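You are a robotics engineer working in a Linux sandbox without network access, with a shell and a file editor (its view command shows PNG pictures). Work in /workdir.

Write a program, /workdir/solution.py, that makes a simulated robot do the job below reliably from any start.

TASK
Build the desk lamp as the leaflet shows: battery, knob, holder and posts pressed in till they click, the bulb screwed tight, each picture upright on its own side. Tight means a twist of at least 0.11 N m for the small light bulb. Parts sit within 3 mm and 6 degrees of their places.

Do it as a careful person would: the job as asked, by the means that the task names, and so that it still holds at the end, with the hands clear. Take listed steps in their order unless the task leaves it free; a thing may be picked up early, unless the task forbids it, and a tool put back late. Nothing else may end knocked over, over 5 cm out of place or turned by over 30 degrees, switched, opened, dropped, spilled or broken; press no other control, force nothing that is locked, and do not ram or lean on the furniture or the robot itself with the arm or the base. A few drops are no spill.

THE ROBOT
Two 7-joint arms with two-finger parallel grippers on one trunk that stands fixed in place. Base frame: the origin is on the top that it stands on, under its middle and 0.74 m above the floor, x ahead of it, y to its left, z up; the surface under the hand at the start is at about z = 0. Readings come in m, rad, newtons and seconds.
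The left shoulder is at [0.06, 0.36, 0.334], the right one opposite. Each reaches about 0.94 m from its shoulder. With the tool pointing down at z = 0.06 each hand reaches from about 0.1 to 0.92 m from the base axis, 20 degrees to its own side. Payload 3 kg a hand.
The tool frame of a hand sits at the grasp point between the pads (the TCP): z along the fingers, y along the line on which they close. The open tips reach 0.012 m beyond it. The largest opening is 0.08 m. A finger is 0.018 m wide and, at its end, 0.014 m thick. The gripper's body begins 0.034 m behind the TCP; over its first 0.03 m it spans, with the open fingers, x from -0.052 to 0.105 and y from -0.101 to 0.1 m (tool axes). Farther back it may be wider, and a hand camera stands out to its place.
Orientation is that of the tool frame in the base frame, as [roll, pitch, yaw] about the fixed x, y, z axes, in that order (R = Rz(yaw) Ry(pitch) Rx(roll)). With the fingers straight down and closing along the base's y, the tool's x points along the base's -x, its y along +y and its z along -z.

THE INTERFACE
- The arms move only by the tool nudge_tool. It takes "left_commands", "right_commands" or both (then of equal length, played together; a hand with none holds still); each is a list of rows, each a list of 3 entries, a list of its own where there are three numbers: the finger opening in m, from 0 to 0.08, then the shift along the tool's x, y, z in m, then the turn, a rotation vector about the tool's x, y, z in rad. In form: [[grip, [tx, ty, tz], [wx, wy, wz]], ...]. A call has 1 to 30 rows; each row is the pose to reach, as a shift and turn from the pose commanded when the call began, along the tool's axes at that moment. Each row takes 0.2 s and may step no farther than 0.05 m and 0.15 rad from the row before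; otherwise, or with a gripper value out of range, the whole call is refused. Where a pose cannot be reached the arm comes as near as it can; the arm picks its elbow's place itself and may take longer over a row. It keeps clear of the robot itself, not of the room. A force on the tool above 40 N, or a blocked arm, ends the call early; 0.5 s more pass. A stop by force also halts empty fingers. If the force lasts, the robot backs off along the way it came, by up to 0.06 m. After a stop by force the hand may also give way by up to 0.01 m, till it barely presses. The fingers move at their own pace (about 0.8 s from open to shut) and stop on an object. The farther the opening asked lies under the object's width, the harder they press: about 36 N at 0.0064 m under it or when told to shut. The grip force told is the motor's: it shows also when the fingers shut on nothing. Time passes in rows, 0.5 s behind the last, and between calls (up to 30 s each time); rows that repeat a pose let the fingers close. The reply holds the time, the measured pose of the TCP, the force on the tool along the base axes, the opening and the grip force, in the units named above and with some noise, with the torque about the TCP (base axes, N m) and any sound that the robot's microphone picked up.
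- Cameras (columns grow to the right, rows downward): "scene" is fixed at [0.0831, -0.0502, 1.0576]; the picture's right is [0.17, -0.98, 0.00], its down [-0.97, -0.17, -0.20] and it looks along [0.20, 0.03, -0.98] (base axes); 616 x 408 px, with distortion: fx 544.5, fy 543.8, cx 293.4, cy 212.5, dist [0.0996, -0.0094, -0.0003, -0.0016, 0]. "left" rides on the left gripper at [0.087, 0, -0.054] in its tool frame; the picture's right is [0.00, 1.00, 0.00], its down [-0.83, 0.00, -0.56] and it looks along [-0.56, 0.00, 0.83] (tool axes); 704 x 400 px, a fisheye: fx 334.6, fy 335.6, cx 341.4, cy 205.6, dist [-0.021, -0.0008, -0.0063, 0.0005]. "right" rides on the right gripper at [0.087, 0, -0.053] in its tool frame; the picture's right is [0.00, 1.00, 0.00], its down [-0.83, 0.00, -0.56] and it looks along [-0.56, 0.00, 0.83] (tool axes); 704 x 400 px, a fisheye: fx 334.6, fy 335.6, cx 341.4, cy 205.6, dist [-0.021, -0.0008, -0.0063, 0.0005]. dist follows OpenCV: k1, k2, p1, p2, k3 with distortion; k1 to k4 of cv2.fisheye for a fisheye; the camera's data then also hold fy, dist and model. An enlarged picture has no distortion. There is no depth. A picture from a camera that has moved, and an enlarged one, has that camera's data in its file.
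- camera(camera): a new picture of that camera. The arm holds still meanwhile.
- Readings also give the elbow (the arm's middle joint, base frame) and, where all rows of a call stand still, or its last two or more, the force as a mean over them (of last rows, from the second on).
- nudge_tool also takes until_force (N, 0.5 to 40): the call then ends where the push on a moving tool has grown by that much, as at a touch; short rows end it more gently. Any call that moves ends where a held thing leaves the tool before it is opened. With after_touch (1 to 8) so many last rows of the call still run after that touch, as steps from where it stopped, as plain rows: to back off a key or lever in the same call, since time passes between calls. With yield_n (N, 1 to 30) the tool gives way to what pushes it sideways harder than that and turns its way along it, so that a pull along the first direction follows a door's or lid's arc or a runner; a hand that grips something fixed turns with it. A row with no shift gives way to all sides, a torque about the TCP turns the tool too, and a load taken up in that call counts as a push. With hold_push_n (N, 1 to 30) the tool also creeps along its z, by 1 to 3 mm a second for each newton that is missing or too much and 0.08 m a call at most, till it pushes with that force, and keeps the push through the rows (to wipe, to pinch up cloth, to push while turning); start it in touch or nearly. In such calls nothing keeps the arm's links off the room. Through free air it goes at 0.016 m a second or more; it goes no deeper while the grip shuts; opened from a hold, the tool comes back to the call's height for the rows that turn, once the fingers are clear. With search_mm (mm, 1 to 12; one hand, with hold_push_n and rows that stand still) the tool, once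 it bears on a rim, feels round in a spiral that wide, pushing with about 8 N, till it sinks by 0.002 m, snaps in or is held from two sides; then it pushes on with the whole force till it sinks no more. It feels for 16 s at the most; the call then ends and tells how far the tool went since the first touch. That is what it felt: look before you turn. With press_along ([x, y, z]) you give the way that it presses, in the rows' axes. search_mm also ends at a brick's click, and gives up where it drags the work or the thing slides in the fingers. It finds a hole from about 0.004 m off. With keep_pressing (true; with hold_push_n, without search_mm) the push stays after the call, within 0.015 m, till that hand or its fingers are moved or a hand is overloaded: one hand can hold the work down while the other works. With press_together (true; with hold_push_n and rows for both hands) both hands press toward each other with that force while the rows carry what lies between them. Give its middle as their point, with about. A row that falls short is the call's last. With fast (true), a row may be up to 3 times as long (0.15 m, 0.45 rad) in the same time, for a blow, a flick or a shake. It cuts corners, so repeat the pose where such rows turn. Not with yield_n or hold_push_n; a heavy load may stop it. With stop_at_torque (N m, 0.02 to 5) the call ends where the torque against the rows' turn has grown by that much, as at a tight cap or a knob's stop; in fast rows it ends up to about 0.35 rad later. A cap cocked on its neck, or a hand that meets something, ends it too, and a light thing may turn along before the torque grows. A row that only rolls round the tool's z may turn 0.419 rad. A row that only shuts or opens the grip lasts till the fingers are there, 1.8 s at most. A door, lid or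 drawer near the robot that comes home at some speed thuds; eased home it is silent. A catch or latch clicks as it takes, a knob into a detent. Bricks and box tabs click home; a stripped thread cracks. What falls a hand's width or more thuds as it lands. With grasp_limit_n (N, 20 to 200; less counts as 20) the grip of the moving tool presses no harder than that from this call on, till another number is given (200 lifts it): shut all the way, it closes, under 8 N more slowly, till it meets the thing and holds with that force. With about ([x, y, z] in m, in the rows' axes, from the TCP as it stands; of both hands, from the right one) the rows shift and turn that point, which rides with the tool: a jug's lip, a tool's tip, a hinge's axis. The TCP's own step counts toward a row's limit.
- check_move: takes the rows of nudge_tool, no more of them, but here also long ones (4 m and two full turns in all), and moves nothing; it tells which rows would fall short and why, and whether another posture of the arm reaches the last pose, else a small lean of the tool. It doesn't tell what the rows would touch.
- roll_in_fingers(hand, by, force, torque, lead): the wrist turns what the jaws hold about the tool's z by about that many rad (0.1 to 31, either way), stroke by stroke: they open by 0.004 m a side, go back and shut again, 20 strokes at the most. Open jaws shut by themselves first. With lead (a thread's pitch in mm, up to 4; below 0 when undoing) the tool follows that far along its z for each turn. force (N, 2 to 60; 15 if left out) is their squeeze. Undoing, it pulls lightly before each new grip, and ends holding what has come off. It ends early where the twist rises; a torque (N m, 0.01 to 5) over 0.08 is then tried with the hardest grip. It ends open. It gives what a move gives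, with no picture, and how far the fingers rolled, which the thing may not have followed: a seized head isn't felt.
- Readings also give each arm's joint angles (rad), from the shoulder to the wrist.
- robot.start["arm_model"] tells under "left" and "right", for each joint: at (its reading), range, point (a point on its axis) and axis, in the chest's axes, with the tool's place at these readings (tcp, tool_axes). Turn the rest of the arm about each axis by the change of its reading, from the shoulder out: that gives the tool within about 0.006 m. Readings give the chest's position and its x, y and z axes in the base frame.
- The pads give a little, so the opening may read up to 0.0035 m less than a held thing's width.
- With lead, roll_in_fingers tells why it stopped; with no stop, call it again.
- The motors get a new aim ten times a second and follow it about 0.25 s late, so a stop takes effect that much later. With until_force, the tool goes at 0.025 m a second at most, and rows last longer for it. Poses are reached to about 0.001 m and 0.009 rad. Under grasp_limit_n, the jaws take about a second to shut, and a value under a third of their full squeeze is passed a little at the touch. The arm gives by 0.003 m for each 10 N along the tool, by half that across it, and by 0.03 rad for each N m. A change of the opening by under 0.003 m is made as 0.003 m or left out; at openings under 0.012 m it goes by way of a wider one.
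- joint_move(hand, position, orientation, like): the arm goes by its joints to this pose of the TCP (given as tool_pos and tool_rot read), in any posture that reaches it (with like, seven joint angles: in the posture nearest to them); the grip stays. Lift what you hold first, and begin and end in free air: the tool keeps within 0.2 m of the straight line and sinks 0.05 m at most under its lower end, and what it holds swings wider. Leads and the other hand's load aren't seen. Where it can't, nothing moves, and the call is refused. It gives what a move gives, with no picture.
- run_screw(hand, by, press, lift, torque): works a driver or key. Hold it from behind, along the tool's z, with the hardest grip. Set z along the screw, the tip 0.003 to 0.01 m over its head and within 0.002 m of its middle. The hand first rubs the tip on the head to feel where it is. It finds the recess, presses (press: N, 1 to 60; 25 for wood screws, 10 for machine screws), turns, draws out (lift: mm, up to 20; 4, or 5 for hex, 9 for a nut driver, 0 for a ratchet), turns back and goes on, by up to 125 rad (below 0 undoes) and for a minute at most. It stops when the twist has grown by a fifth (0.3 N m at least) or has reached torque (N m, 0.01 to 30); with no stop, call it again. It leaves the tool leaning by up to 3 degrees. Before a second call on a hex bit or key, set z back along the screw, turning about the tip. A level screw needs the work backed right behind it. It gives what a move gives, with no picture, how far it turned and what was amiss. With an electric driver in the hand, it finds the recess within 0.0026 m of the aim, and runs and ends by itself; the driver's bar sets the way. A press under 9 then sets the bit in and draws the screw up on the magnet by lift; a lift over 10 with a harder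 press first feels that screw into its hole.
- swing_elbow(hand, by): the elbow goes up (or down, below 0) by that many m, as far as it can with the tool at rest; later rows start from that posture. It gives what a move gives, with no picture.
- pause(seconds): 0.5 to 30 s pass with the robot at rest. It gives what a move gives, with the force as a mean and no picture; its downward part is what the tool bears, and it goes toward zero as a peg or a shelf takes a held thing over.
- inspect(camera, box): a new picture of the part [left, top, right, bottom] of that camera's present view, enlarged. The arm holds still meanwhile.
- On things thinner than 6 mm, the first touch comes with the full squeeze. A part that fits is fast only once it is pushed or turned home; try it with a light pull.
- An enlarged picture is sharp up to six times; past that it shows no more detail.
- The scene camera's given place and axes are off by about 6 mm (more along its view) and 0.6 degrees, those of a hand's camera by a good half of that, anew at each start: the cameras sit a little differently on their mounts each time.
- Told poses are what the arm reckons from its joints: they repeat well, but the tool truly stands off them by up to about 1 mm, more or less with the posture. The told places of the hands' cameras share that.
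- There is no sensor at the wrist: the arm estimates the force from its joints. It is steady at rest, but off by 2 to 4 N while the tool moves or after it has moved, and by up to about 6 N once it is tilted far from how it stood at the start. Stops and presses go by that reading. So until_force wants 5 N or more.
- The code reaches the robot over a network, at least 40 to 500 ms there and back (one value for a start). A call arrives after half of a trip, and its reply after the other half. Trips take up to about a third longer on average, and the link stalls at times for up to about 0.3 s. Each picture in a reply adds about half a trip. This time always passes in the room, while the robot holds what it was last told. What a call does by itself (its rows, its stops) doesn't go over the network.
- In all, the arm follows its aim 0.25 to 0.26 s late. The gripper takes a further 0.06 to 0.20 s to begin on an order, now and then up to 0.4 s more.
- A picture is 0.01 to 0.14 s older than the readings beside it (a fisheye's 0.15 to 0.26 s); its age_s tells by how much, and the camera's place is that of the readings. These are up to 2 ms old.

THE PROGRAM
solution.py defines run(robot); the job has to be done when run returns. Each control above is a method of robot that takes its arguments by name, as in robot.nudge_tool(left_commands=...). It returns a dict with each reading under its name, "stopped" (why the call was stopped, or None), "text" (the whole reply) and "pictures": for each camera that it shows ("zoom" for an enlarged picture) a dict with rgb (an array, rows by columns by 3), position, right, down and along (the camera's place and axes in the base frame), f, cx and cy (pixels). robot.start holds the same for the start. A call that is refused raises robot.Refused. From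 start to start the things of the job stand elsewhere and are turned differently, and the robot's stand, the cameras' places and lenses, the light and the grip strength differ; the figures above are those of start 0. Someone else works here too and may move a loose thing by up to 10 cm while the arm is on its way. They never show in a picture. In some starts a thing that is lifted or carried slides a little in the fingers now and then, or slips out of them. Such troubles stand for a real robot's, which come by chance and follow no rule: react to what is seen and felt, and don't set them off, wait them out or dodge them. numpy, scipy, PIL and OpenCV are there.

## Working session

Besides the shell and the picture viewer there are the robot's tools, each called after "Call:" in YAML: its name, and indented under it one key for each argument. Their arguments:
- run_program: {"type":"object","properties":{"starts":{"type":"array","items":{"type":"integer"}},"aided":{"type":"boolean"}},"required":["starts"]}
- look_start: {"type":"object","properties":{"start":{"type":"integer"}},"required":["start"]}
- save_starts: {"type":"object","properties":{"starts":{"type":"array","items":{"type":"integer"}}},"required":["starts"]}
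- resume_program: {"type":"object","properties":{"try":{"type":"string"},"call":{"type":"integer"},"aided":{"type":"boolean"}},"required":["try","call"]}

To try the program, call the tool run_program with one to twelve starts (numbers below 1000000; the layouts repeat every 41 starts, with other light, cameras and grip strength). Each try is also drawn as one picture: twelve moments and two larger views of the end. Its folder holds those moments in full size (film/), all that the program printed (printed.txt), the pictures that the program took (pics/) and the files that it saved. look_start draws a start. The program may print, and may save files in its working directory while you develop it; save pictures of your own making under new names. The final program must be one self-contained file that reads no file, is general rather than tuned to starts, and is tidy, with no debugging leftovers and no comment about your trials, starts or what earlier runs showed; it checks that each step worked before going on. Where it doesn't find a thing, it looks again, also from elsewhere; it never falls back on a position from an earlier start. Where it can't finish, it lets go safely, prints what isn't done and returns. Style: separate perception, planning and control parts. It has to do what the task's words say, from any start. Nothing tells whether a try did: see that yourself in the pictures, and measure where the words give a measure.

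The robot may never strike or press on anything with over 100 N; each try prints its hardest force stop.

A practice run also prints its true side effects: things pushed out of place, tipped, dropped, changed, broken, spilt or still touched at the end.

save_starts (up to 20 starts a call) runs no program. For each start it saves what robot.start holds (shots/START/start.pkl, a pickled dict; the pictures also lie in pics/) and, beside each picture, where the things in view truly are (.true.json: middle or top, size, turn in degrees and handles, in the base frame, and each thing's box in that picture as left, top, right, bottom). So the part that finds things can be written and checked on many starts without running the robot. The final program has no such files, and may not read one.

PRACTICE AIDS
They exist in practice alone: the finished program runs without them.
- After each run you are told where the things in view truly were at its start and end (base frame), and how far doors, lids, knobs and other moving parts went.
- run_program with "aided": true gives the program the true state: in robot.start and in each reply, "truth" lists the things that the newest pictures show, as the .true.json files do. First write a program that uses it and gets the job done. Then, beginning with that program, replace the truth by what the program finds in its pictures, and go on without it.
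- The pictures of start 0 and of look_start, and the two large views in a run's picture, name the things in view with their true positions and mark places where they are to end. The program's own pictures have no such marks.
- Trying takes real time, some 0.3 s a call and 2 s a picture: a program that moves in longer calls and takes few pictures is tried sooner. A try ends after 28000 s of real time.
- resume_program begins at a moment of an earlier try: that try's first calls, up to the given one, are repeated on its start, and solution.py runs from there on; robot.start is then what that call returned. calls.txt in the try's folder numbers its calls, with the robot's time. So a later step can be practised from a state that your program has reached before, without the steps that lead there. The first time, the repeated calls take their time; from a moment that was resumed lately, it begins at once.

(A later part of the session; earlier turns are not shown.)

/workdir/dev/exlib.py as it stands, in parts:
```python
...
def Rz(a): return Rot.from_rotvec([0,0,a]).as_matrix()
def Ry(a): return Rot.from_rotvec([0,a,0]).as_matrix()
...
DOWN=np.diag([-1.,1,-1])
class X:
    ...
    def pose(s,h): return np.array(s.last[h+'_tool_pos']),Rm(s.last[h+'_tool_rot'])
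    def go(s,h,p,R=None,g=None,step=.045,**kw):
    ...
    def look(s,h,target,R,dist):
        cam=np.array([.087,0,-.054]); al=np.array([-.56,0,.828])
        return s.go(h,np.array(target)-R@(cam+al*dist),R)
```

```bash
cd /workdir; ls runs/002_start0 runs/002_start0/pics runs/002_start0/film; cat runs/002_start0/calls.txt | cut -c1-200; python3 -c "
from PIL import Image
import glob
f=sorted(glob.glob('runs/002_start0/pics/*zoom*.png'))
print([Image.open(a).size for a in f])
"
```

```text
runs/002_start0:
calls.txt
film
film.png
pics
printed.txt
solution.py

runs/002_start0/film:
00_0s.png
01_0s.png
02_4s.png
03_4s.png
04_4s.png
05_4s.png
06_9s.png
07_9s.png
08_9s.png
09_9s.png
10_11s.png
11_11s.png

runs/002_start0/pics:
000_left.json
000_left.png
000_right.json
000_right.png
000_scene.json
000_scene.png
003_scene.json
003_scene.png
006_right.json
006_right.png
007_zoom.json
007_zoom.png
008_zoom.json
008_zoom.png
009_zoom.json
009_zoom.png
010_zoom.json
010_zoom.png
011_zoom.json
011_zoom.png
013_zoom.json
013_zoom.png
014_zoom.json
014_zoom.png
015_zoom.json
015_zoom.png
016_zoom.json
016_zoom.png
1 1.8 s nudge_tool
2 4.1 s nudge_tool
3 4.3 s camera
4 6.0 s nudge_tool
5 7.9 s nudge_tool
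6 8.1 s camera
7 8.3 s inspect
8 8.6 s inspect
9 8.9 s inspect
10 9.1 s inspect
11 9.4 s inspect
12 9.7 s inspect
13 9.9 s inspect
14 10.2 s inspect
15 10.5 s inspect
[(704, 704), (704, 704), (704, 704), (704, 704), (704, 704), (704, 704), (704, 704), (704, 704), (704, 704)]
```

View /workdir/runs/002_start0/film.png

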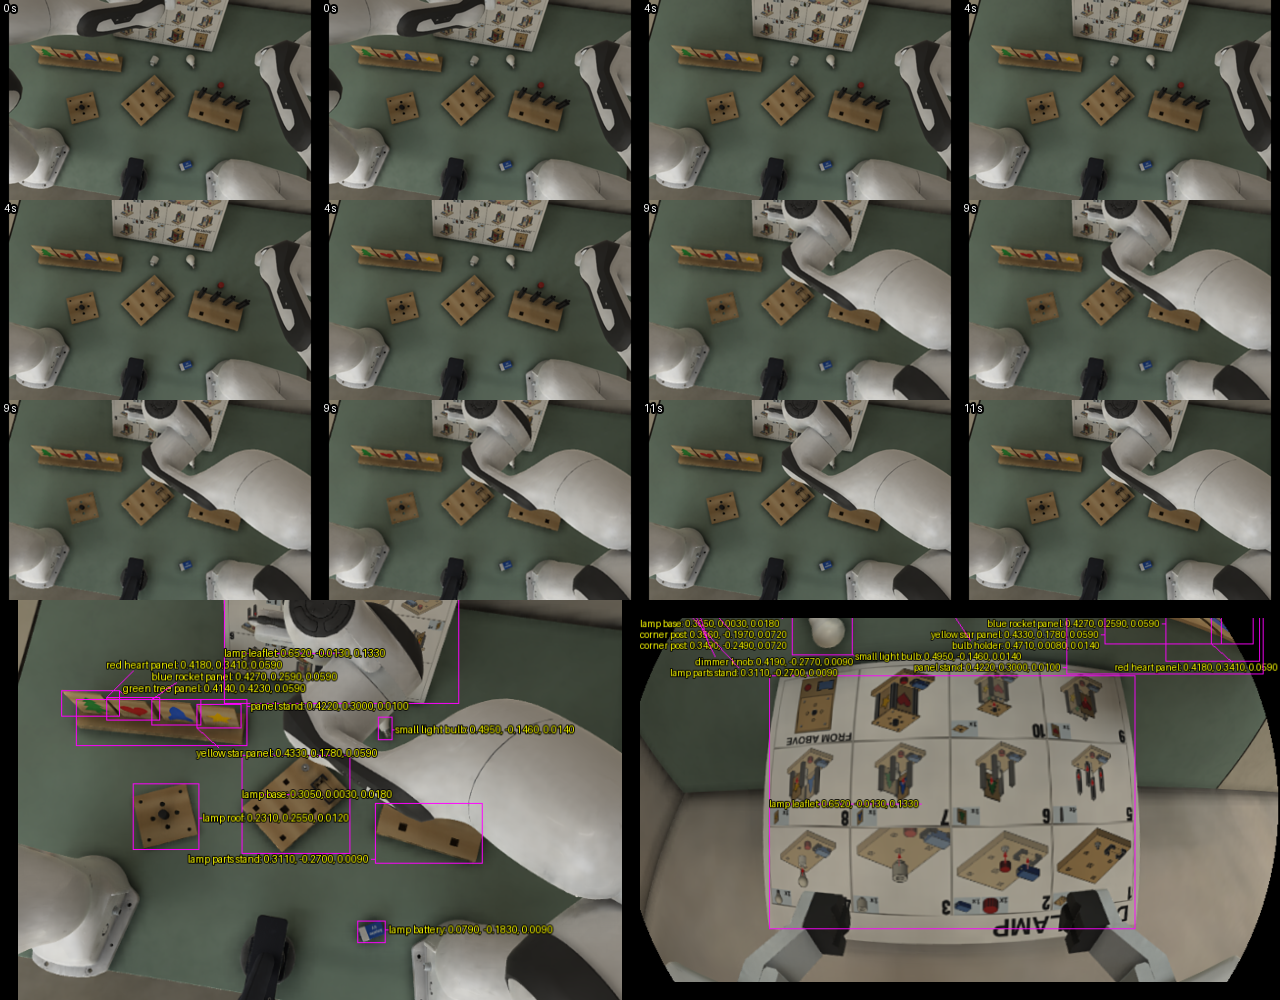

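```bash
cd /workdir; python3 -c "
from PIL import Image
import glob
f=sorted(glob.glob('runs/002_start0/pics/*zoom*.png'))
W=Image.new('RGB',(704*3,704*3))
for k,a in enumerate(f):
    W.paste(Image.open(a),(704*(k%3),704*(k//3)))
W.rotate(180).save('tmp/leaf.png')
"
```

```text
(no output)
```

View /workdir/tmp/leaf.png

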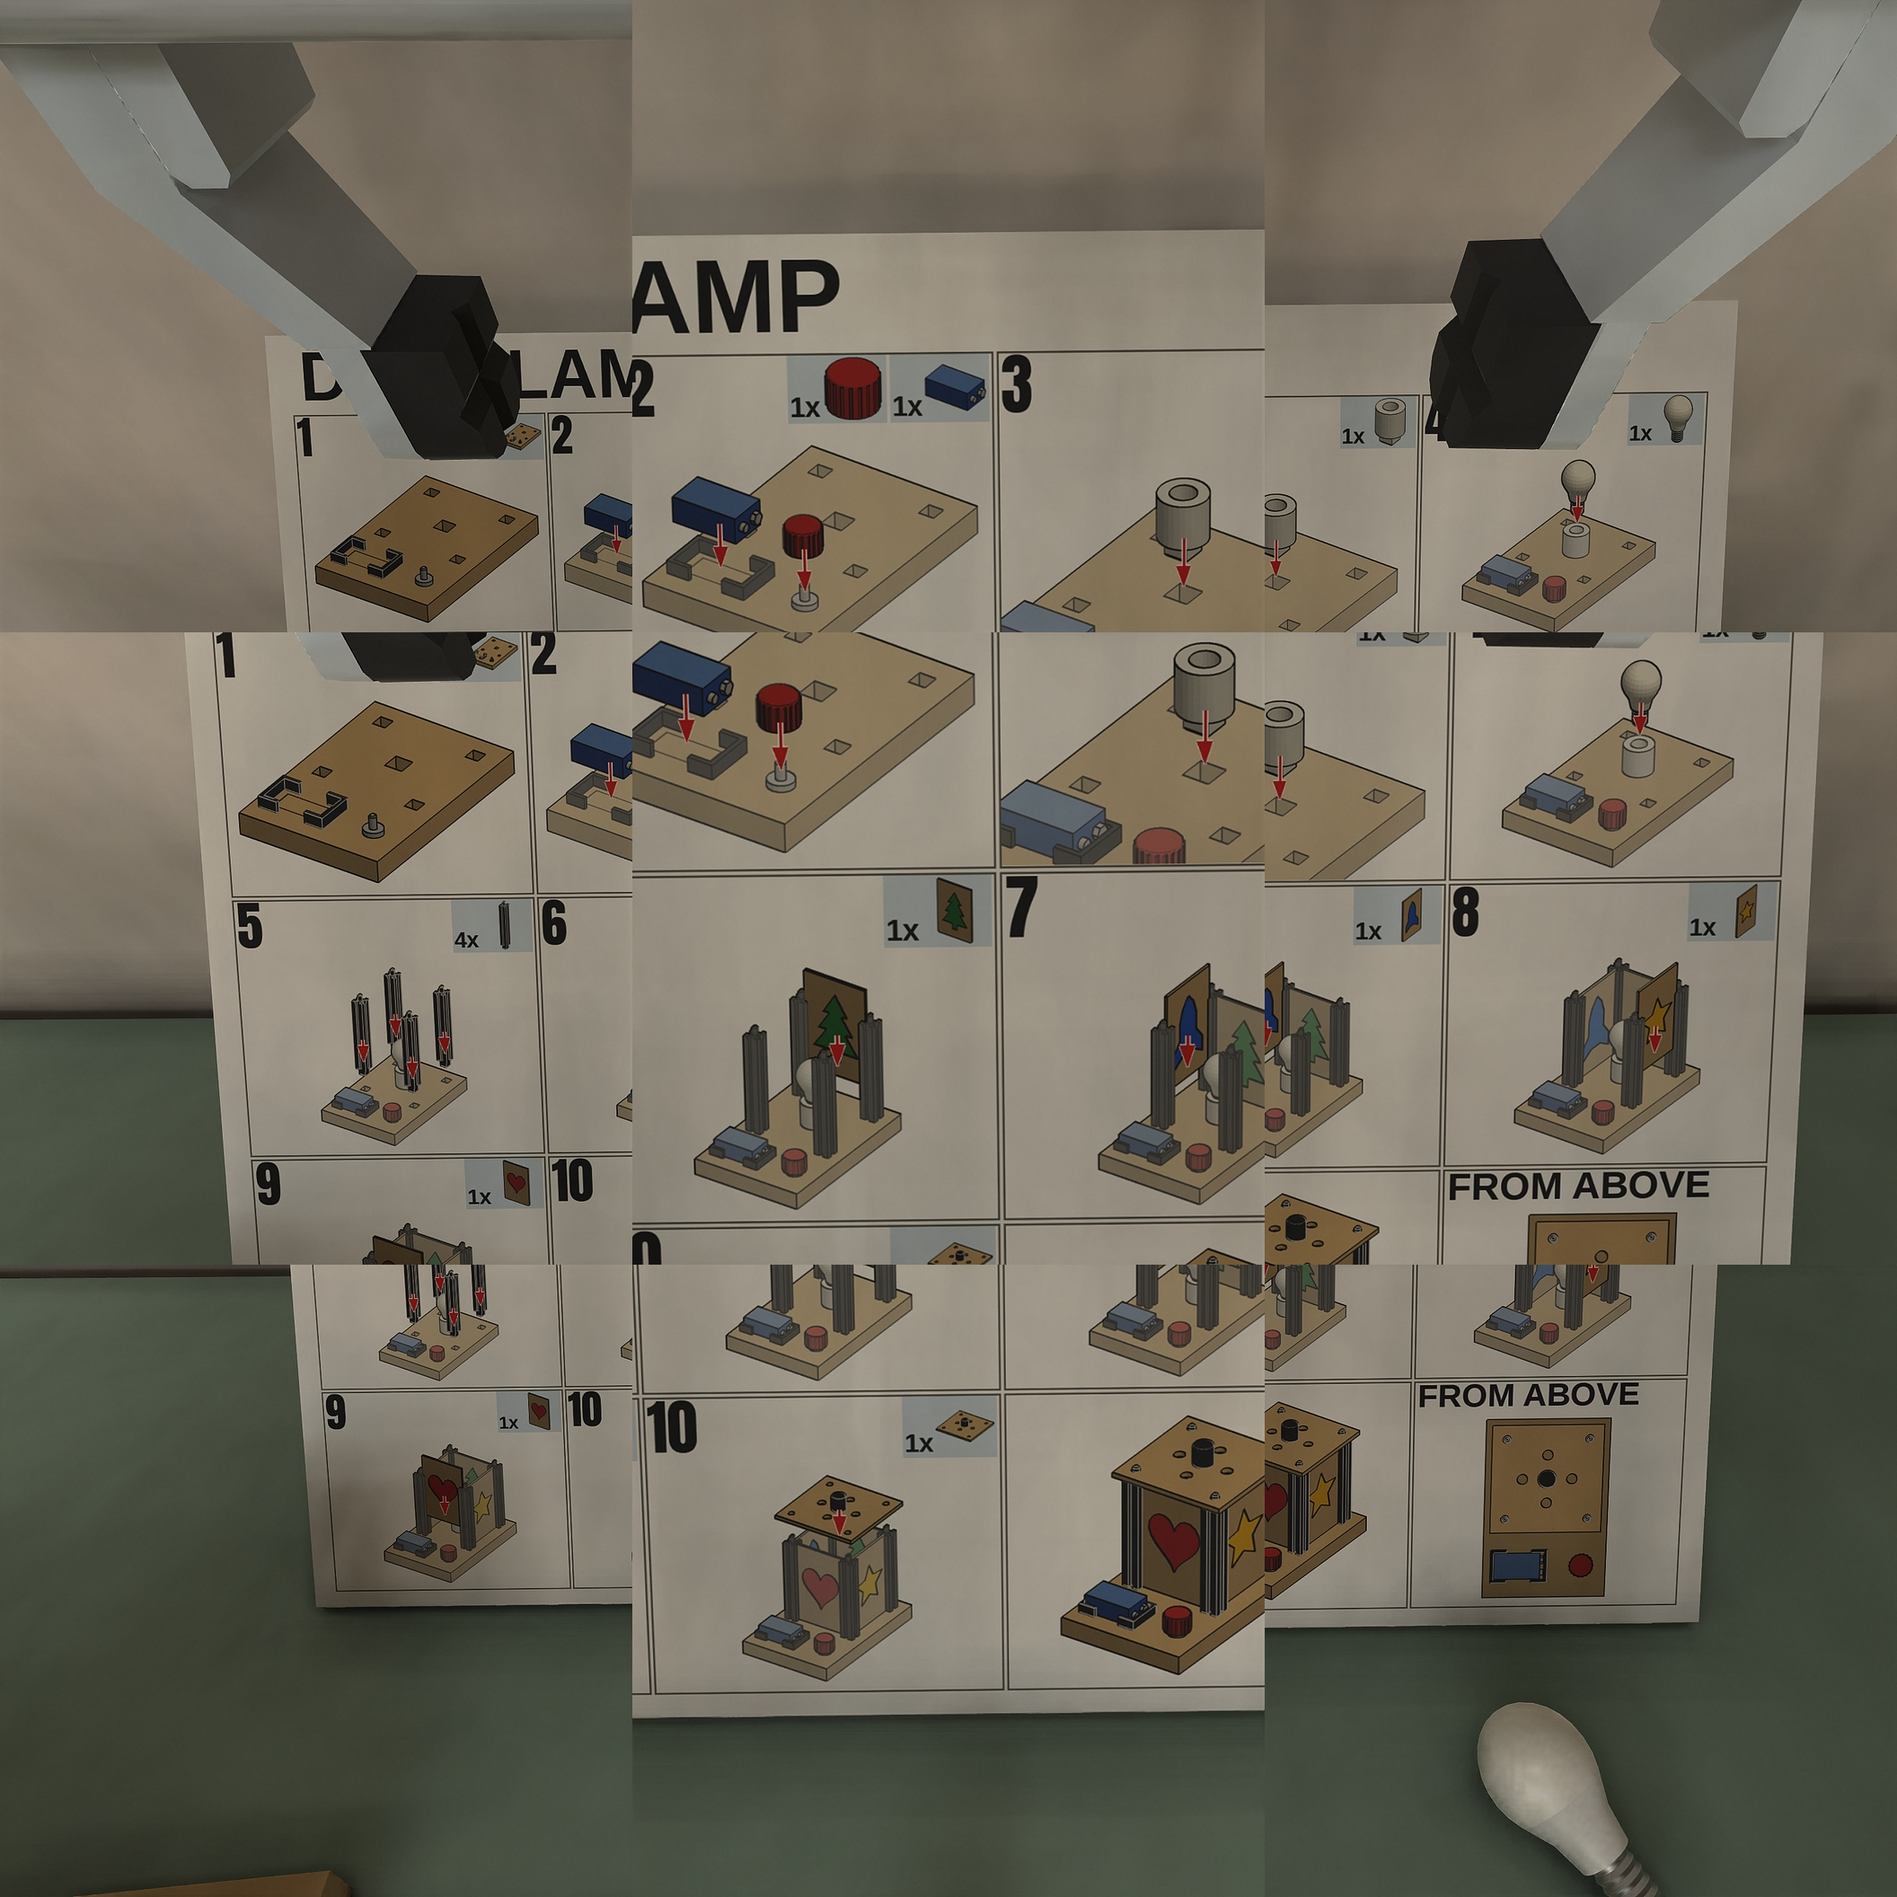

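```bash
cd /workdir; cat >> dev/exlib.py <<'EOF'
    def zoom(s,h,target,half,name):
        import cv2
        p,R=s.pose(h)
        cam=p+R@np.array([.087,0,-.054]); A=np.array([[0,1,0],[-.828,0,-.561],[-.561,0,.828]])@R.T
        v=A@(np.array(target)-cam); r=np.hypot(v[0],v[1]); th=math.atan2(r,v[2])
        u=341.4+334.6*th*v[0]/max(r,1e-9); w=205.6+335.6*th*v[1]/max(r,1e-9)
        k=334.6*half/np.linalg.norm(v)
        box=[max(0,int(u-k)),max(0,int(w-k)),min(704,int(u+k)),min(400,int(w+k))]
        rr=s.r.inspect(camera=h,box=box); z=rr['pictures']['zoom']
        cv2.imwrite(name+'.png',z['rgb'][...,::-1]); z=dict(z); z['tool']=(p,R); z['truth']=rr.get('truth'); pickle.dump(z,open(name+'.pkl','wb'))
        return z
EOF
cat dev/exlib.py > solution.py; cat >> solution.py <<'EOF'
def run(robot):
    x=X(robot)
    print(robot.start['truth'][:2])
    TOP=DOWN@Ry(.595)
    x.go('left',[.45,.2,.40],DOWN)
    x.go('left',[.3,.5,.40],DOWN)
    x.go('right',[.35,-.2,.33],DOWN)
    b=np.array([.305,.003,.018]); ex=Rz(np.radians(52))[:,0]; ey=Rz(np.radians(52))[:,1]
    x.look('right',b,TOP,.30); x.zoom('right',b,.11,'base_top')
    clip=b-.06*ey-.025*ex; sh=b-.06*ey+.035*ex
    x.look('right',clip,TOP,.27); x.zoom('right',clip,.045,'clip_top'); x.zoom('right',sh,.04,'shaft_top'); x.zoom('right',b+.03*ey,.045,'hole_top')
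    x.look('right',b,DOWN,.27);  x.zoom('right',b,.11,'base_obl'); x.zoom('right',clip,.045,'clip_obl'); x.zoom('right',sh,.04,'shaft_obl')
    x.go('right',[.35,-.2,.33],DOWN)
    for n,t in [('post',[.349,-.249,.137])]:
        x.look('right',t,TOP,.2); x.zoom('right',t,.03,n+'_top')
        x.look('right',t,DOWN,.2); x.zoom('right',t,.03,n+'_obl'); x.zoom('right',[.349,-.249,.03],.04,n+'_foot')
    x.look('right',[.311,-.27,.018],TOP,.33); x.zoom('right',[.311,-.27,.018],.11,'stand_top')
    for n,t in [('knob',[.419,-.277,.009]),('bulb',[.495,-.146,.014]),('holder',[.471,.008,.014])]:
        x.look('right',t,TOP,.3); x.zoom('right',t,.04,n+'_top')
        x.look('right',t,DOWN,.32); x.zoom('right',t,.04,n+'_obl')
    x.go('right',[.35,-.2,.33],DOWN)
    x.go('right',[.25,-.2,.25],DOWN); x.zoom('right',[.2,-.2,0],.1,'x')
    x.look('left',[.231,.255,.004],TOP,.3); x.zoom('left',[.231,.255,.004],.08,'roof_top')
    x.look('left',[.231,.255,.004],Rz(-1)@DOWN,.25); x.zoom('left',[.231,.255,.004],.08,'roof_obl')
    x.go('left',[.3,.3,.3],DOWN)
    x.look('left',[.427,.259,.06],DOWN@Ry(-.2),.28); x.zoom('left',[.427,.259,.06],.08,'panel_obl')
    x.go('left',[.3,.3,.3],DOWN)
    x.look('left',[.427,.259,.11],TOP,.25); x.zoom('left',[.427,.259,.06],.08,'panel_top')
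EOF
cat > dev/mont.py <<'EOF'
import sys
from PIL import Image, ImageDraw
out=sys.argv[1]; cols=int(sys.argv[2]); w=int(sys.argv[3]); fs=sys.argv[4:]
ims=[Image.open(f).convert('RGB') for f in fs]
h=max(int(i.height*w/i.width) for i in ims)
W=Image.new('RGB',(w*cols,h*((len(fs)+cols-1)//cols)))
for k,(f,i) in enumerate(zip(fs,ims)):
    i=i.resize((w,int(i.height*w/i.width)),Image.LANCZOS); ImageDraw.Draw(i).text((3,3),f.split('/')[-1] if 'shots' not in f else f,fill=(255,255,0))
    W.paste(i,(w*(k%cols),h*(k//cols)))
W.save(out)
EOF
```

```text
(no output)
```

Call:
run_program:
  starts: [0]
  aided: true

```text
start 0: the program ran to its end; ended at 54 s after 46 calls; force stops 0; side effects: none; picture: runs/003_start0/film.png
truly, at the start (base frame, m): lamp base middle [0.305, 0.003, 0.018], turned 52.0 degrees; green tree panel middle [0.414, 0.423, 0.059], turned -86.0 degrees; blue rocket panel middle [0.427, 0.259, 0.059], turned -86.0 degrees; yellow star panel middle [0.433, 0.178, 0.059], turned -86.0 degrees; red heart panel middle [0.418, 0.341, 0.059], turned -86.0 degrees; lamp roof middle [0.231, 0.255, 0.012], turned 115.0 degrees; corner post middle [0.356, -0.197, 0.072], turned -97.0 degrees; corner post middle [0.349, -0.249, 0.072], turned -97.0 degrees; corner post middle [0.343, -0.3, 0.072], turned -97.0 degrees; corner post middle [0.337, -0.352, 0.072], turned -97.0 degrees; bulb holder middle [0.471, 0.008, 0.014], turned 163.0 degrees; small light bulb middle [0.495, -0.146, 0.014], turned -75.0 degrees; lamp battery middle [0.079, -0.183, 0.009], turned 120.0 degrees; dimmer knob middle [0.419, -0.277, 0.009], turned -51.0 degrees; lamp leaflet middle [0.652, -0.013, 0.133], turned -90.0 degrees; lamp parts stand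 middle [0.311, -0.27, 0.009], turned -97.0 degrees
truly, at the end (base frame, m): lamp base middle [0.305, 0.003, 0.018], turned 52.0 degrees; green tree panel middle [0.414, 0.423, 0.059], turned -86.0 degrees; blue rocket panel middle [0.427, 0.259, 0.059], turned -86.0 degrees; yellow star panel middle [0.433, 0.178, 0.059], turned -86.0 degrees; red heart panel middle [0.418, 0.341, 0.059], turned -86.0 degrees; lamp roof middle [0.231, 0.255, 0.012], turned 115.0 degrees; corner post middle [0.356, -0.197, 0.072], turned -97.0 degrees; corner post middle [0.349, -0.249, 0.072], turned -97.0 degrees; corner post middle [0.343, -0.3, 0.072], turned -97.0 degrees; corner post middle [0.337, -0.352, 0.072], turned -97.0 degrees; bulb holder middle [0.471, 0.008, 0.014], turned 163.0 degrees; small light bulb middle [0.495, -0.146, 0.014], turned -75.0 degrees; lamp battery middle [0.079, -0.183, 0.009], turned 120.0 degrees; dimmer knob middle [0.419, -0.277, 0.009], turned -51.0 degrees; lamp parts stand middle [0.311, -0.27, 0.009], turned -97.0 degrees; panel stand middle [0.422, 0.3, 0.01], turned -86.0 degrees
[{'name': 'lamp base', 'centre': [0.305, 0.003, 0.018], 'size': [0.12, 0.18, 0.035], 'yaw': 52.0, 'tilt': 0, 'foot_top_z': [0.0, 0.035]}, {'name': 'green tree panel', 'centre': [0.414, 0.423, 0.059], 'size': [0.071, 0.003, 0.109], 'yaw': -86.0, 'tilt': 1, 'foot_top_z': [0.004, 0.113]}]
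go left [0.45 0.2  0.4 ] err [-0.2  0.2  0. ] 0.003 None 2.0 []
go left [0.3 0.5 0.4] err [ 0.2 -0.3  0.3] 0.0044 None 4.3 []
go right [ 0.35 -0.2   0.33] err [ 0.3 -0.1  0.1] 0.0039 None 5.9 []
go right [0.3469 0.003  0.2244] err [-0.5  0.1  1.1] 0.0034 None 8.6 []
go right [ 0.3788 -0.0536  0.1944] err [-0.8 -0.1  0.4] 0.0042 None 10.1 []
go right [0.2408 0.003  0.1876] err [ 1.   0.  -0.7] 0.0077 None 13.4 []
go right [ 0.35 -0.2   0.33] err [-1.1 -0.5  0.4] 0.0054 None 16.4 []
go right [ 0.3908 -0.249   0.2434] err [ 0.3 -0.3  0.2] 0.0088 None 18.1 []
go right [ 0.324  -0.249   0.2486] err [-0.3  0.2 -0. ] 0.0049 None 20.1 []
go right [ 0.3529 -0.27    0.2544] err [ 0.3  0.2 -0.3] 0.0057 None 22.5 []
go right [ 0.4609 -0.277   0.2154] err [-0.7 -0.9 -0.3] 0.0052 None 24.8 []
go right [ 0.3268 -0.277   0.22  ] err [-0.7  0.4  0. ] 0.0055 None 26.8 []
go right [ 0.5369 -0.146   0.2204] err [ 0.7  0.1 -0.7] 0.0101 None 28.9 []
go right [ 0.4028 -0.146   0.225 ] err [ 0.6  1.5 -0.6] 0.0095 None 31.6 []
go right [0.5129 0.008  0.2204] err [-0.7 -0.9  1.3] 0.0064 None 34.4 []
go right [0.3788 0.008  0.225 ] err [-0.4  0.8 -1.9] 0.0078 None 37.1 []
go right [ 0.35 -0.2   0.33] err [0.5 0.3 1.2] 0.0044 None 39.3 []
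go right [ 0.25 -0.2   0.25] err [ 0.3 -0.9 -0.1] 0.0069 None 41.3 []
go left [0.2729 0.255  0.2104] err [-1.   0.1  0.1] 0.0069 None 43.7 []
go left [0.2024 0.2996 0.157 ] err [ 29.9 -18.9  22.5] 0.4896 None 47.4 []
go left [0.3 0.3 0.3] err [ -62.1  -17.8 -110.5] 0.5892 None 48.6 []
go left [0.3233 0.259  0.2204] err [0.4 0.  1. ] 0.0078 None 50.2 []
go left [0.3 0.3 0.3] err [-0.4  0.6 -0.2] 0.0098 None 51.8 []
go left [0.4689 0.259  0.2664] err [ 0.3 -0.1 -0.4] 0.0095 None 53.5 []
```

```bash
cd /workdir/runs/003_start0; ls; python3 ../../dev/mont.py ../../tmp/a.png 3 640 base_top.png clip_top.png shaft_top.png base_obl.png clip_obl.png shaft_obl.png; python3 ../../dev/mont.py ../../tmp/b.png 4 480 post_top.png post_obl.png post_foot.png stand_top.png knob_top.png knob_obl.png bulb_top.png bulb_obl.png holder_top.png holder_obl.png roof_top.png panel_obl.png
```

```text
base_obl.pkl
base_obl.png
base_top.pkl
base_top.png
bulb_obl.pkl
bulb_obl.png
bulb_top.pkl
bulb_top.png
calls.txt
clip_obl.pkl
clip_obl.png
clip_top.pkl
clip_top.png
film
film.png
holder_obl.pkl
holder_obl.png
holder_top.pkl
holder_top.png
hole_top.pkl
hole_top.png
knob_obl.pkl
knob_obl.png
knob_top.pkl
knob_top.png
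panel_obl.pkl
panel_obl.png
panel_top.pkl
panel_top.png
pics
post_foot.pkl
post_foot.png
post_obl.pkl
post_obl.png
post_top.pkl
post_top.png
printed.txt
roof_obl.pkl
roof_obl.png
roof_top.pkl
roof_top.png
shaft_obl.pkl
shaft_obl.png
shaft_top.pkl
shaft_top.png
solution.py
stand_top.pkl
stand_top.png
x.pkl
x.png
```

View /workdir/tmp/a.png

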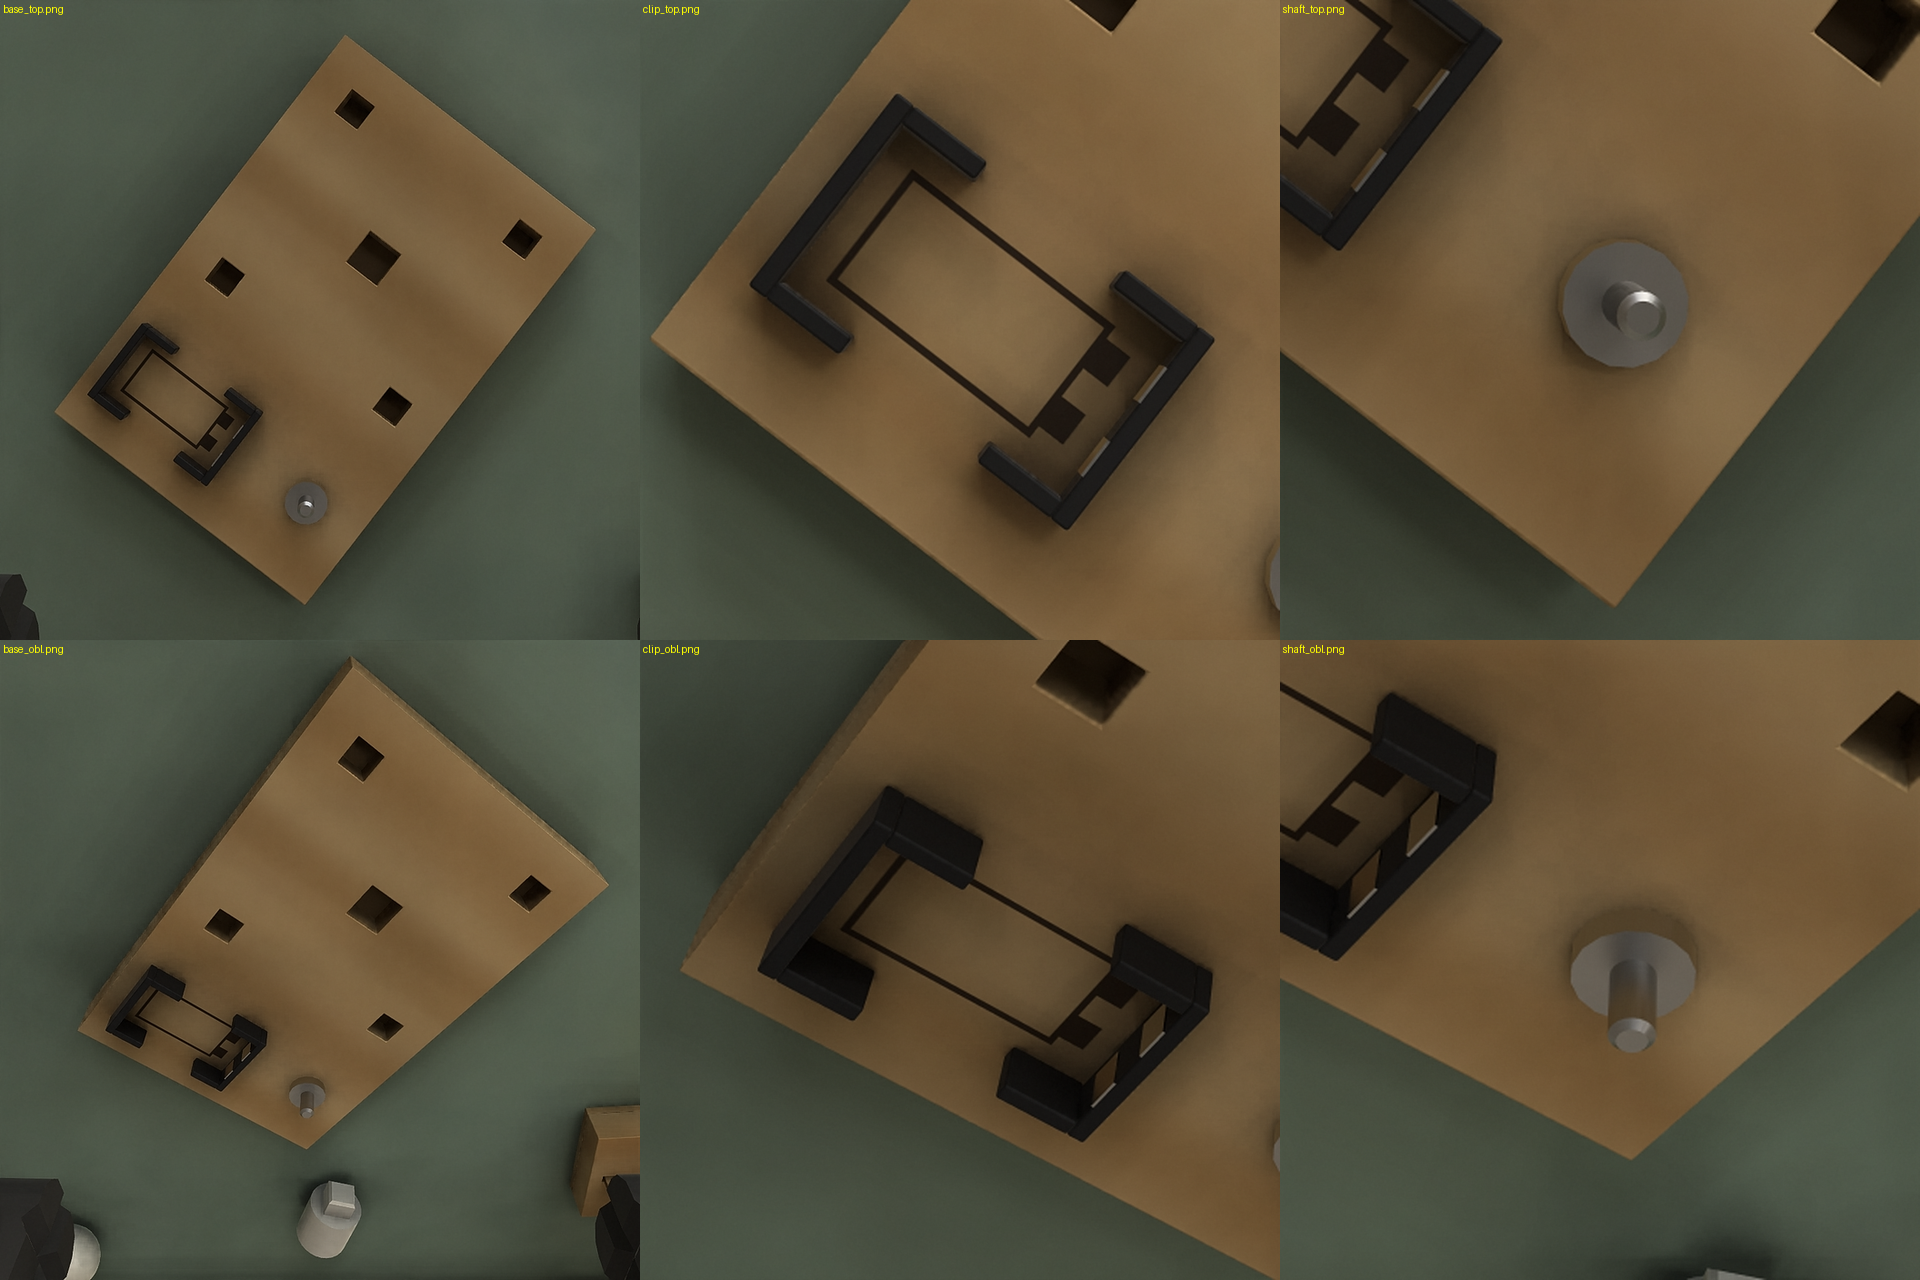

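View /workdir/tmp/b.png

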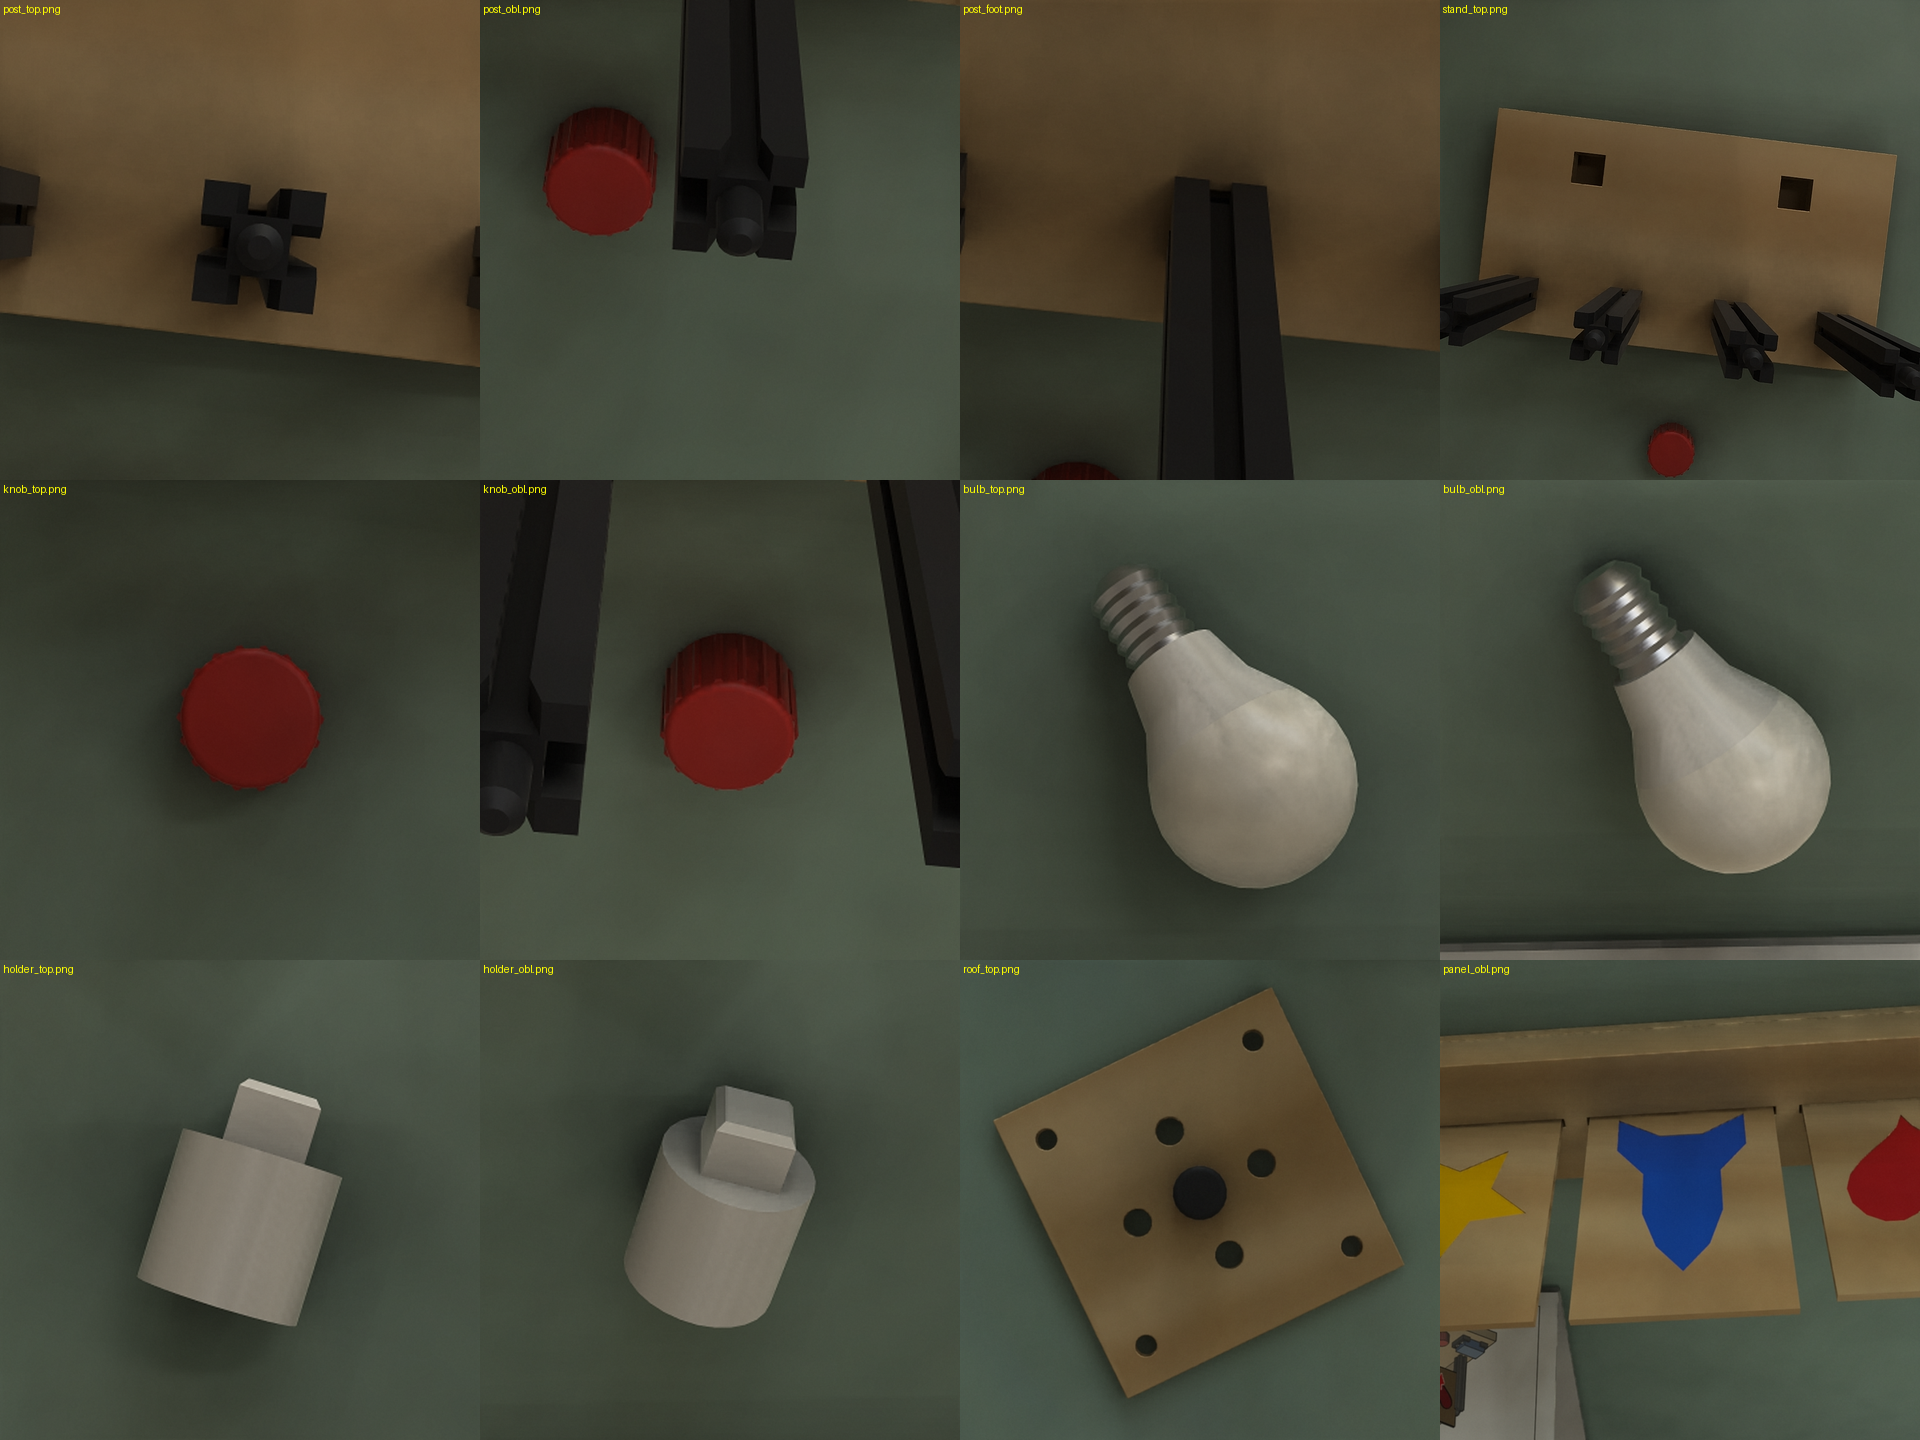

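```bash
cd /workdir; cat > dev/leaf.py <<'EOF'
import numpy as np, cv2, json, pickle
def proj(c,P):
    A=np.array([c['right'],c['down'],c['along']]); v=(P-c['position'])@A.T
    x=v[...,0]/v[...,2]; y=v[...,1]/v[...,2]; d=c['dist']
    if c['model']=='fisheye':
        r=np.hypot(v[...,0],v[...,1]); th=np.arctan2(r,v[...,2]); t=th*(1+d[0]*th**2+d[1]*th**4+d[2]*th**6+d[3]*th**8)
        x=t*v[...,0]/r; y=t*v[...,1]/r
    else:
        r2=x*x+y*y; k=1+d[0]*r2+d[1]*r2**2; x,y=x*k,y*k
    return (c['cx']+c['f']*x).astype('f4'),(c['cy']+c['fy']*y).astype('f4')
out=[]
for s in range(20):
    st=pickle.load(open(f'shots/{s}/start.pkl','rb'))
    T=[t for c in ['scene','left','right'] for t in json.load(open(f'shots/{s}/pics/000_{c}.true.json'))['things'] if t['name']=='lamp leaflet']
    if not T: continue
    t=T[0]; a=np.radians(t['yaw']); ex=np.array([np.cos(a),np.sin(a),0]); ey=np.array([-np.sin(a),np.cos(a),0])
    u,v=np.meshgrid(np.linspace(-.21,.21,480),np.linspace(.7,0,240))
    P=np.array([*t['centre'][:2],0])+u[...,None]*ex+(v[...,None]*.186-.0965)*ey+v[...,None]*np.array([0,0,.265])
    best=None
    for n in ['left','right','scene']:
        c=st['pictures'][n]; im=cv2.remap(c['rgb'],*proj(c,P),cv2.INTER_CUBIC)
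        g=cv2.cvtColor(im,cv2.COLOR_RGB2GRAY).astype('f4'); sc=np.median(np.abs(cv2.Laplacian(cv2.GaussianBlur(g,(0,0),1.5),cv2.CV_32F)))
        if best is None or sc>best[0]: best=(sc,im)
    im=np.clip(best[1]*(230/np.percentile(best[1],97)),0,255).astype('u1'); cv2.putText(im,str(s),(5,20),0,.7,(255,0,0),2); out.append(im)
while len(out)%4: out.append(out[0]*0)
cv2.imwrite('tmp/a.png',np.vstack([np.hstack(out[i:i+4]) for i in range(0,len(out),4)])[...,::-1])
EOF
python3 dev/leaf.py
cat dev/exlib.py > solution.py; cat >> solution.py <<'EOF'
def run(robot):
    x=X(robot)
    TOP=DOWN@Ry(.595)
    x.go('left',[.45,.2,.40],DOWN)
    x.go('right',[.3,-.2,.25],DOWN)
    t=[.079,-.183,.009]
    x.look('right',t,Rz(.6)@DOWN@Ry(.9),.3); x.zoom('right',t,.045,'bat_a')
    x.go('right',[.3,-.2,.3],DOWN)
    x.go('right',[.35,-.25,.40],DOWN)
    # left hand in the air, seen by right hand camera
    P=np.array([.40,.12,.40])
    x.go('left',P,DOWN)
    Rr=Rz(np.pi/2)@DOWN@Ry(-.975)
    c=P+[0,0,.06]
    x.look('right',c,Rz(np.pi/2)@DOWN,.36)
    x.look('right',c,Rr,.36); x.zoom('right',c,.16,'hand_side'); x.zoom('right',P,.05,'fin_side')
    x.go('left',P,Rz(-np.pi/2)@DOWN); x.zoom('right',c,.16,'hand_front'); x.zoom('right',P,.06,'fin_front')
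    x.go('left',P,Rz(-np.pi/4)@DOWN); x.zoom('right',P,.04,'fin_obl')
    x.go('left',P,Rz(-np.pi/2)@DOWN,g=.03);x.go('left',P,Rz(-np.pi/2)@DOWN,g=.03); x.zoom('right',P,.05,'fin_front30')
    x.go('left',P,Rz(-np.pi/2)@DOWN@Ry(1.2)); x.zoom('right',P,.04,'fin_a')
    x.go('left',P,Rz(-np.pi/2)@DOWN@Ry(-.5),g=0);x.go('left',P); x.zoom('right',P,.04,'fin_b')
    x.zoom('left',P,.03,'fin_own')
EOF
```

```text
(no output)
```

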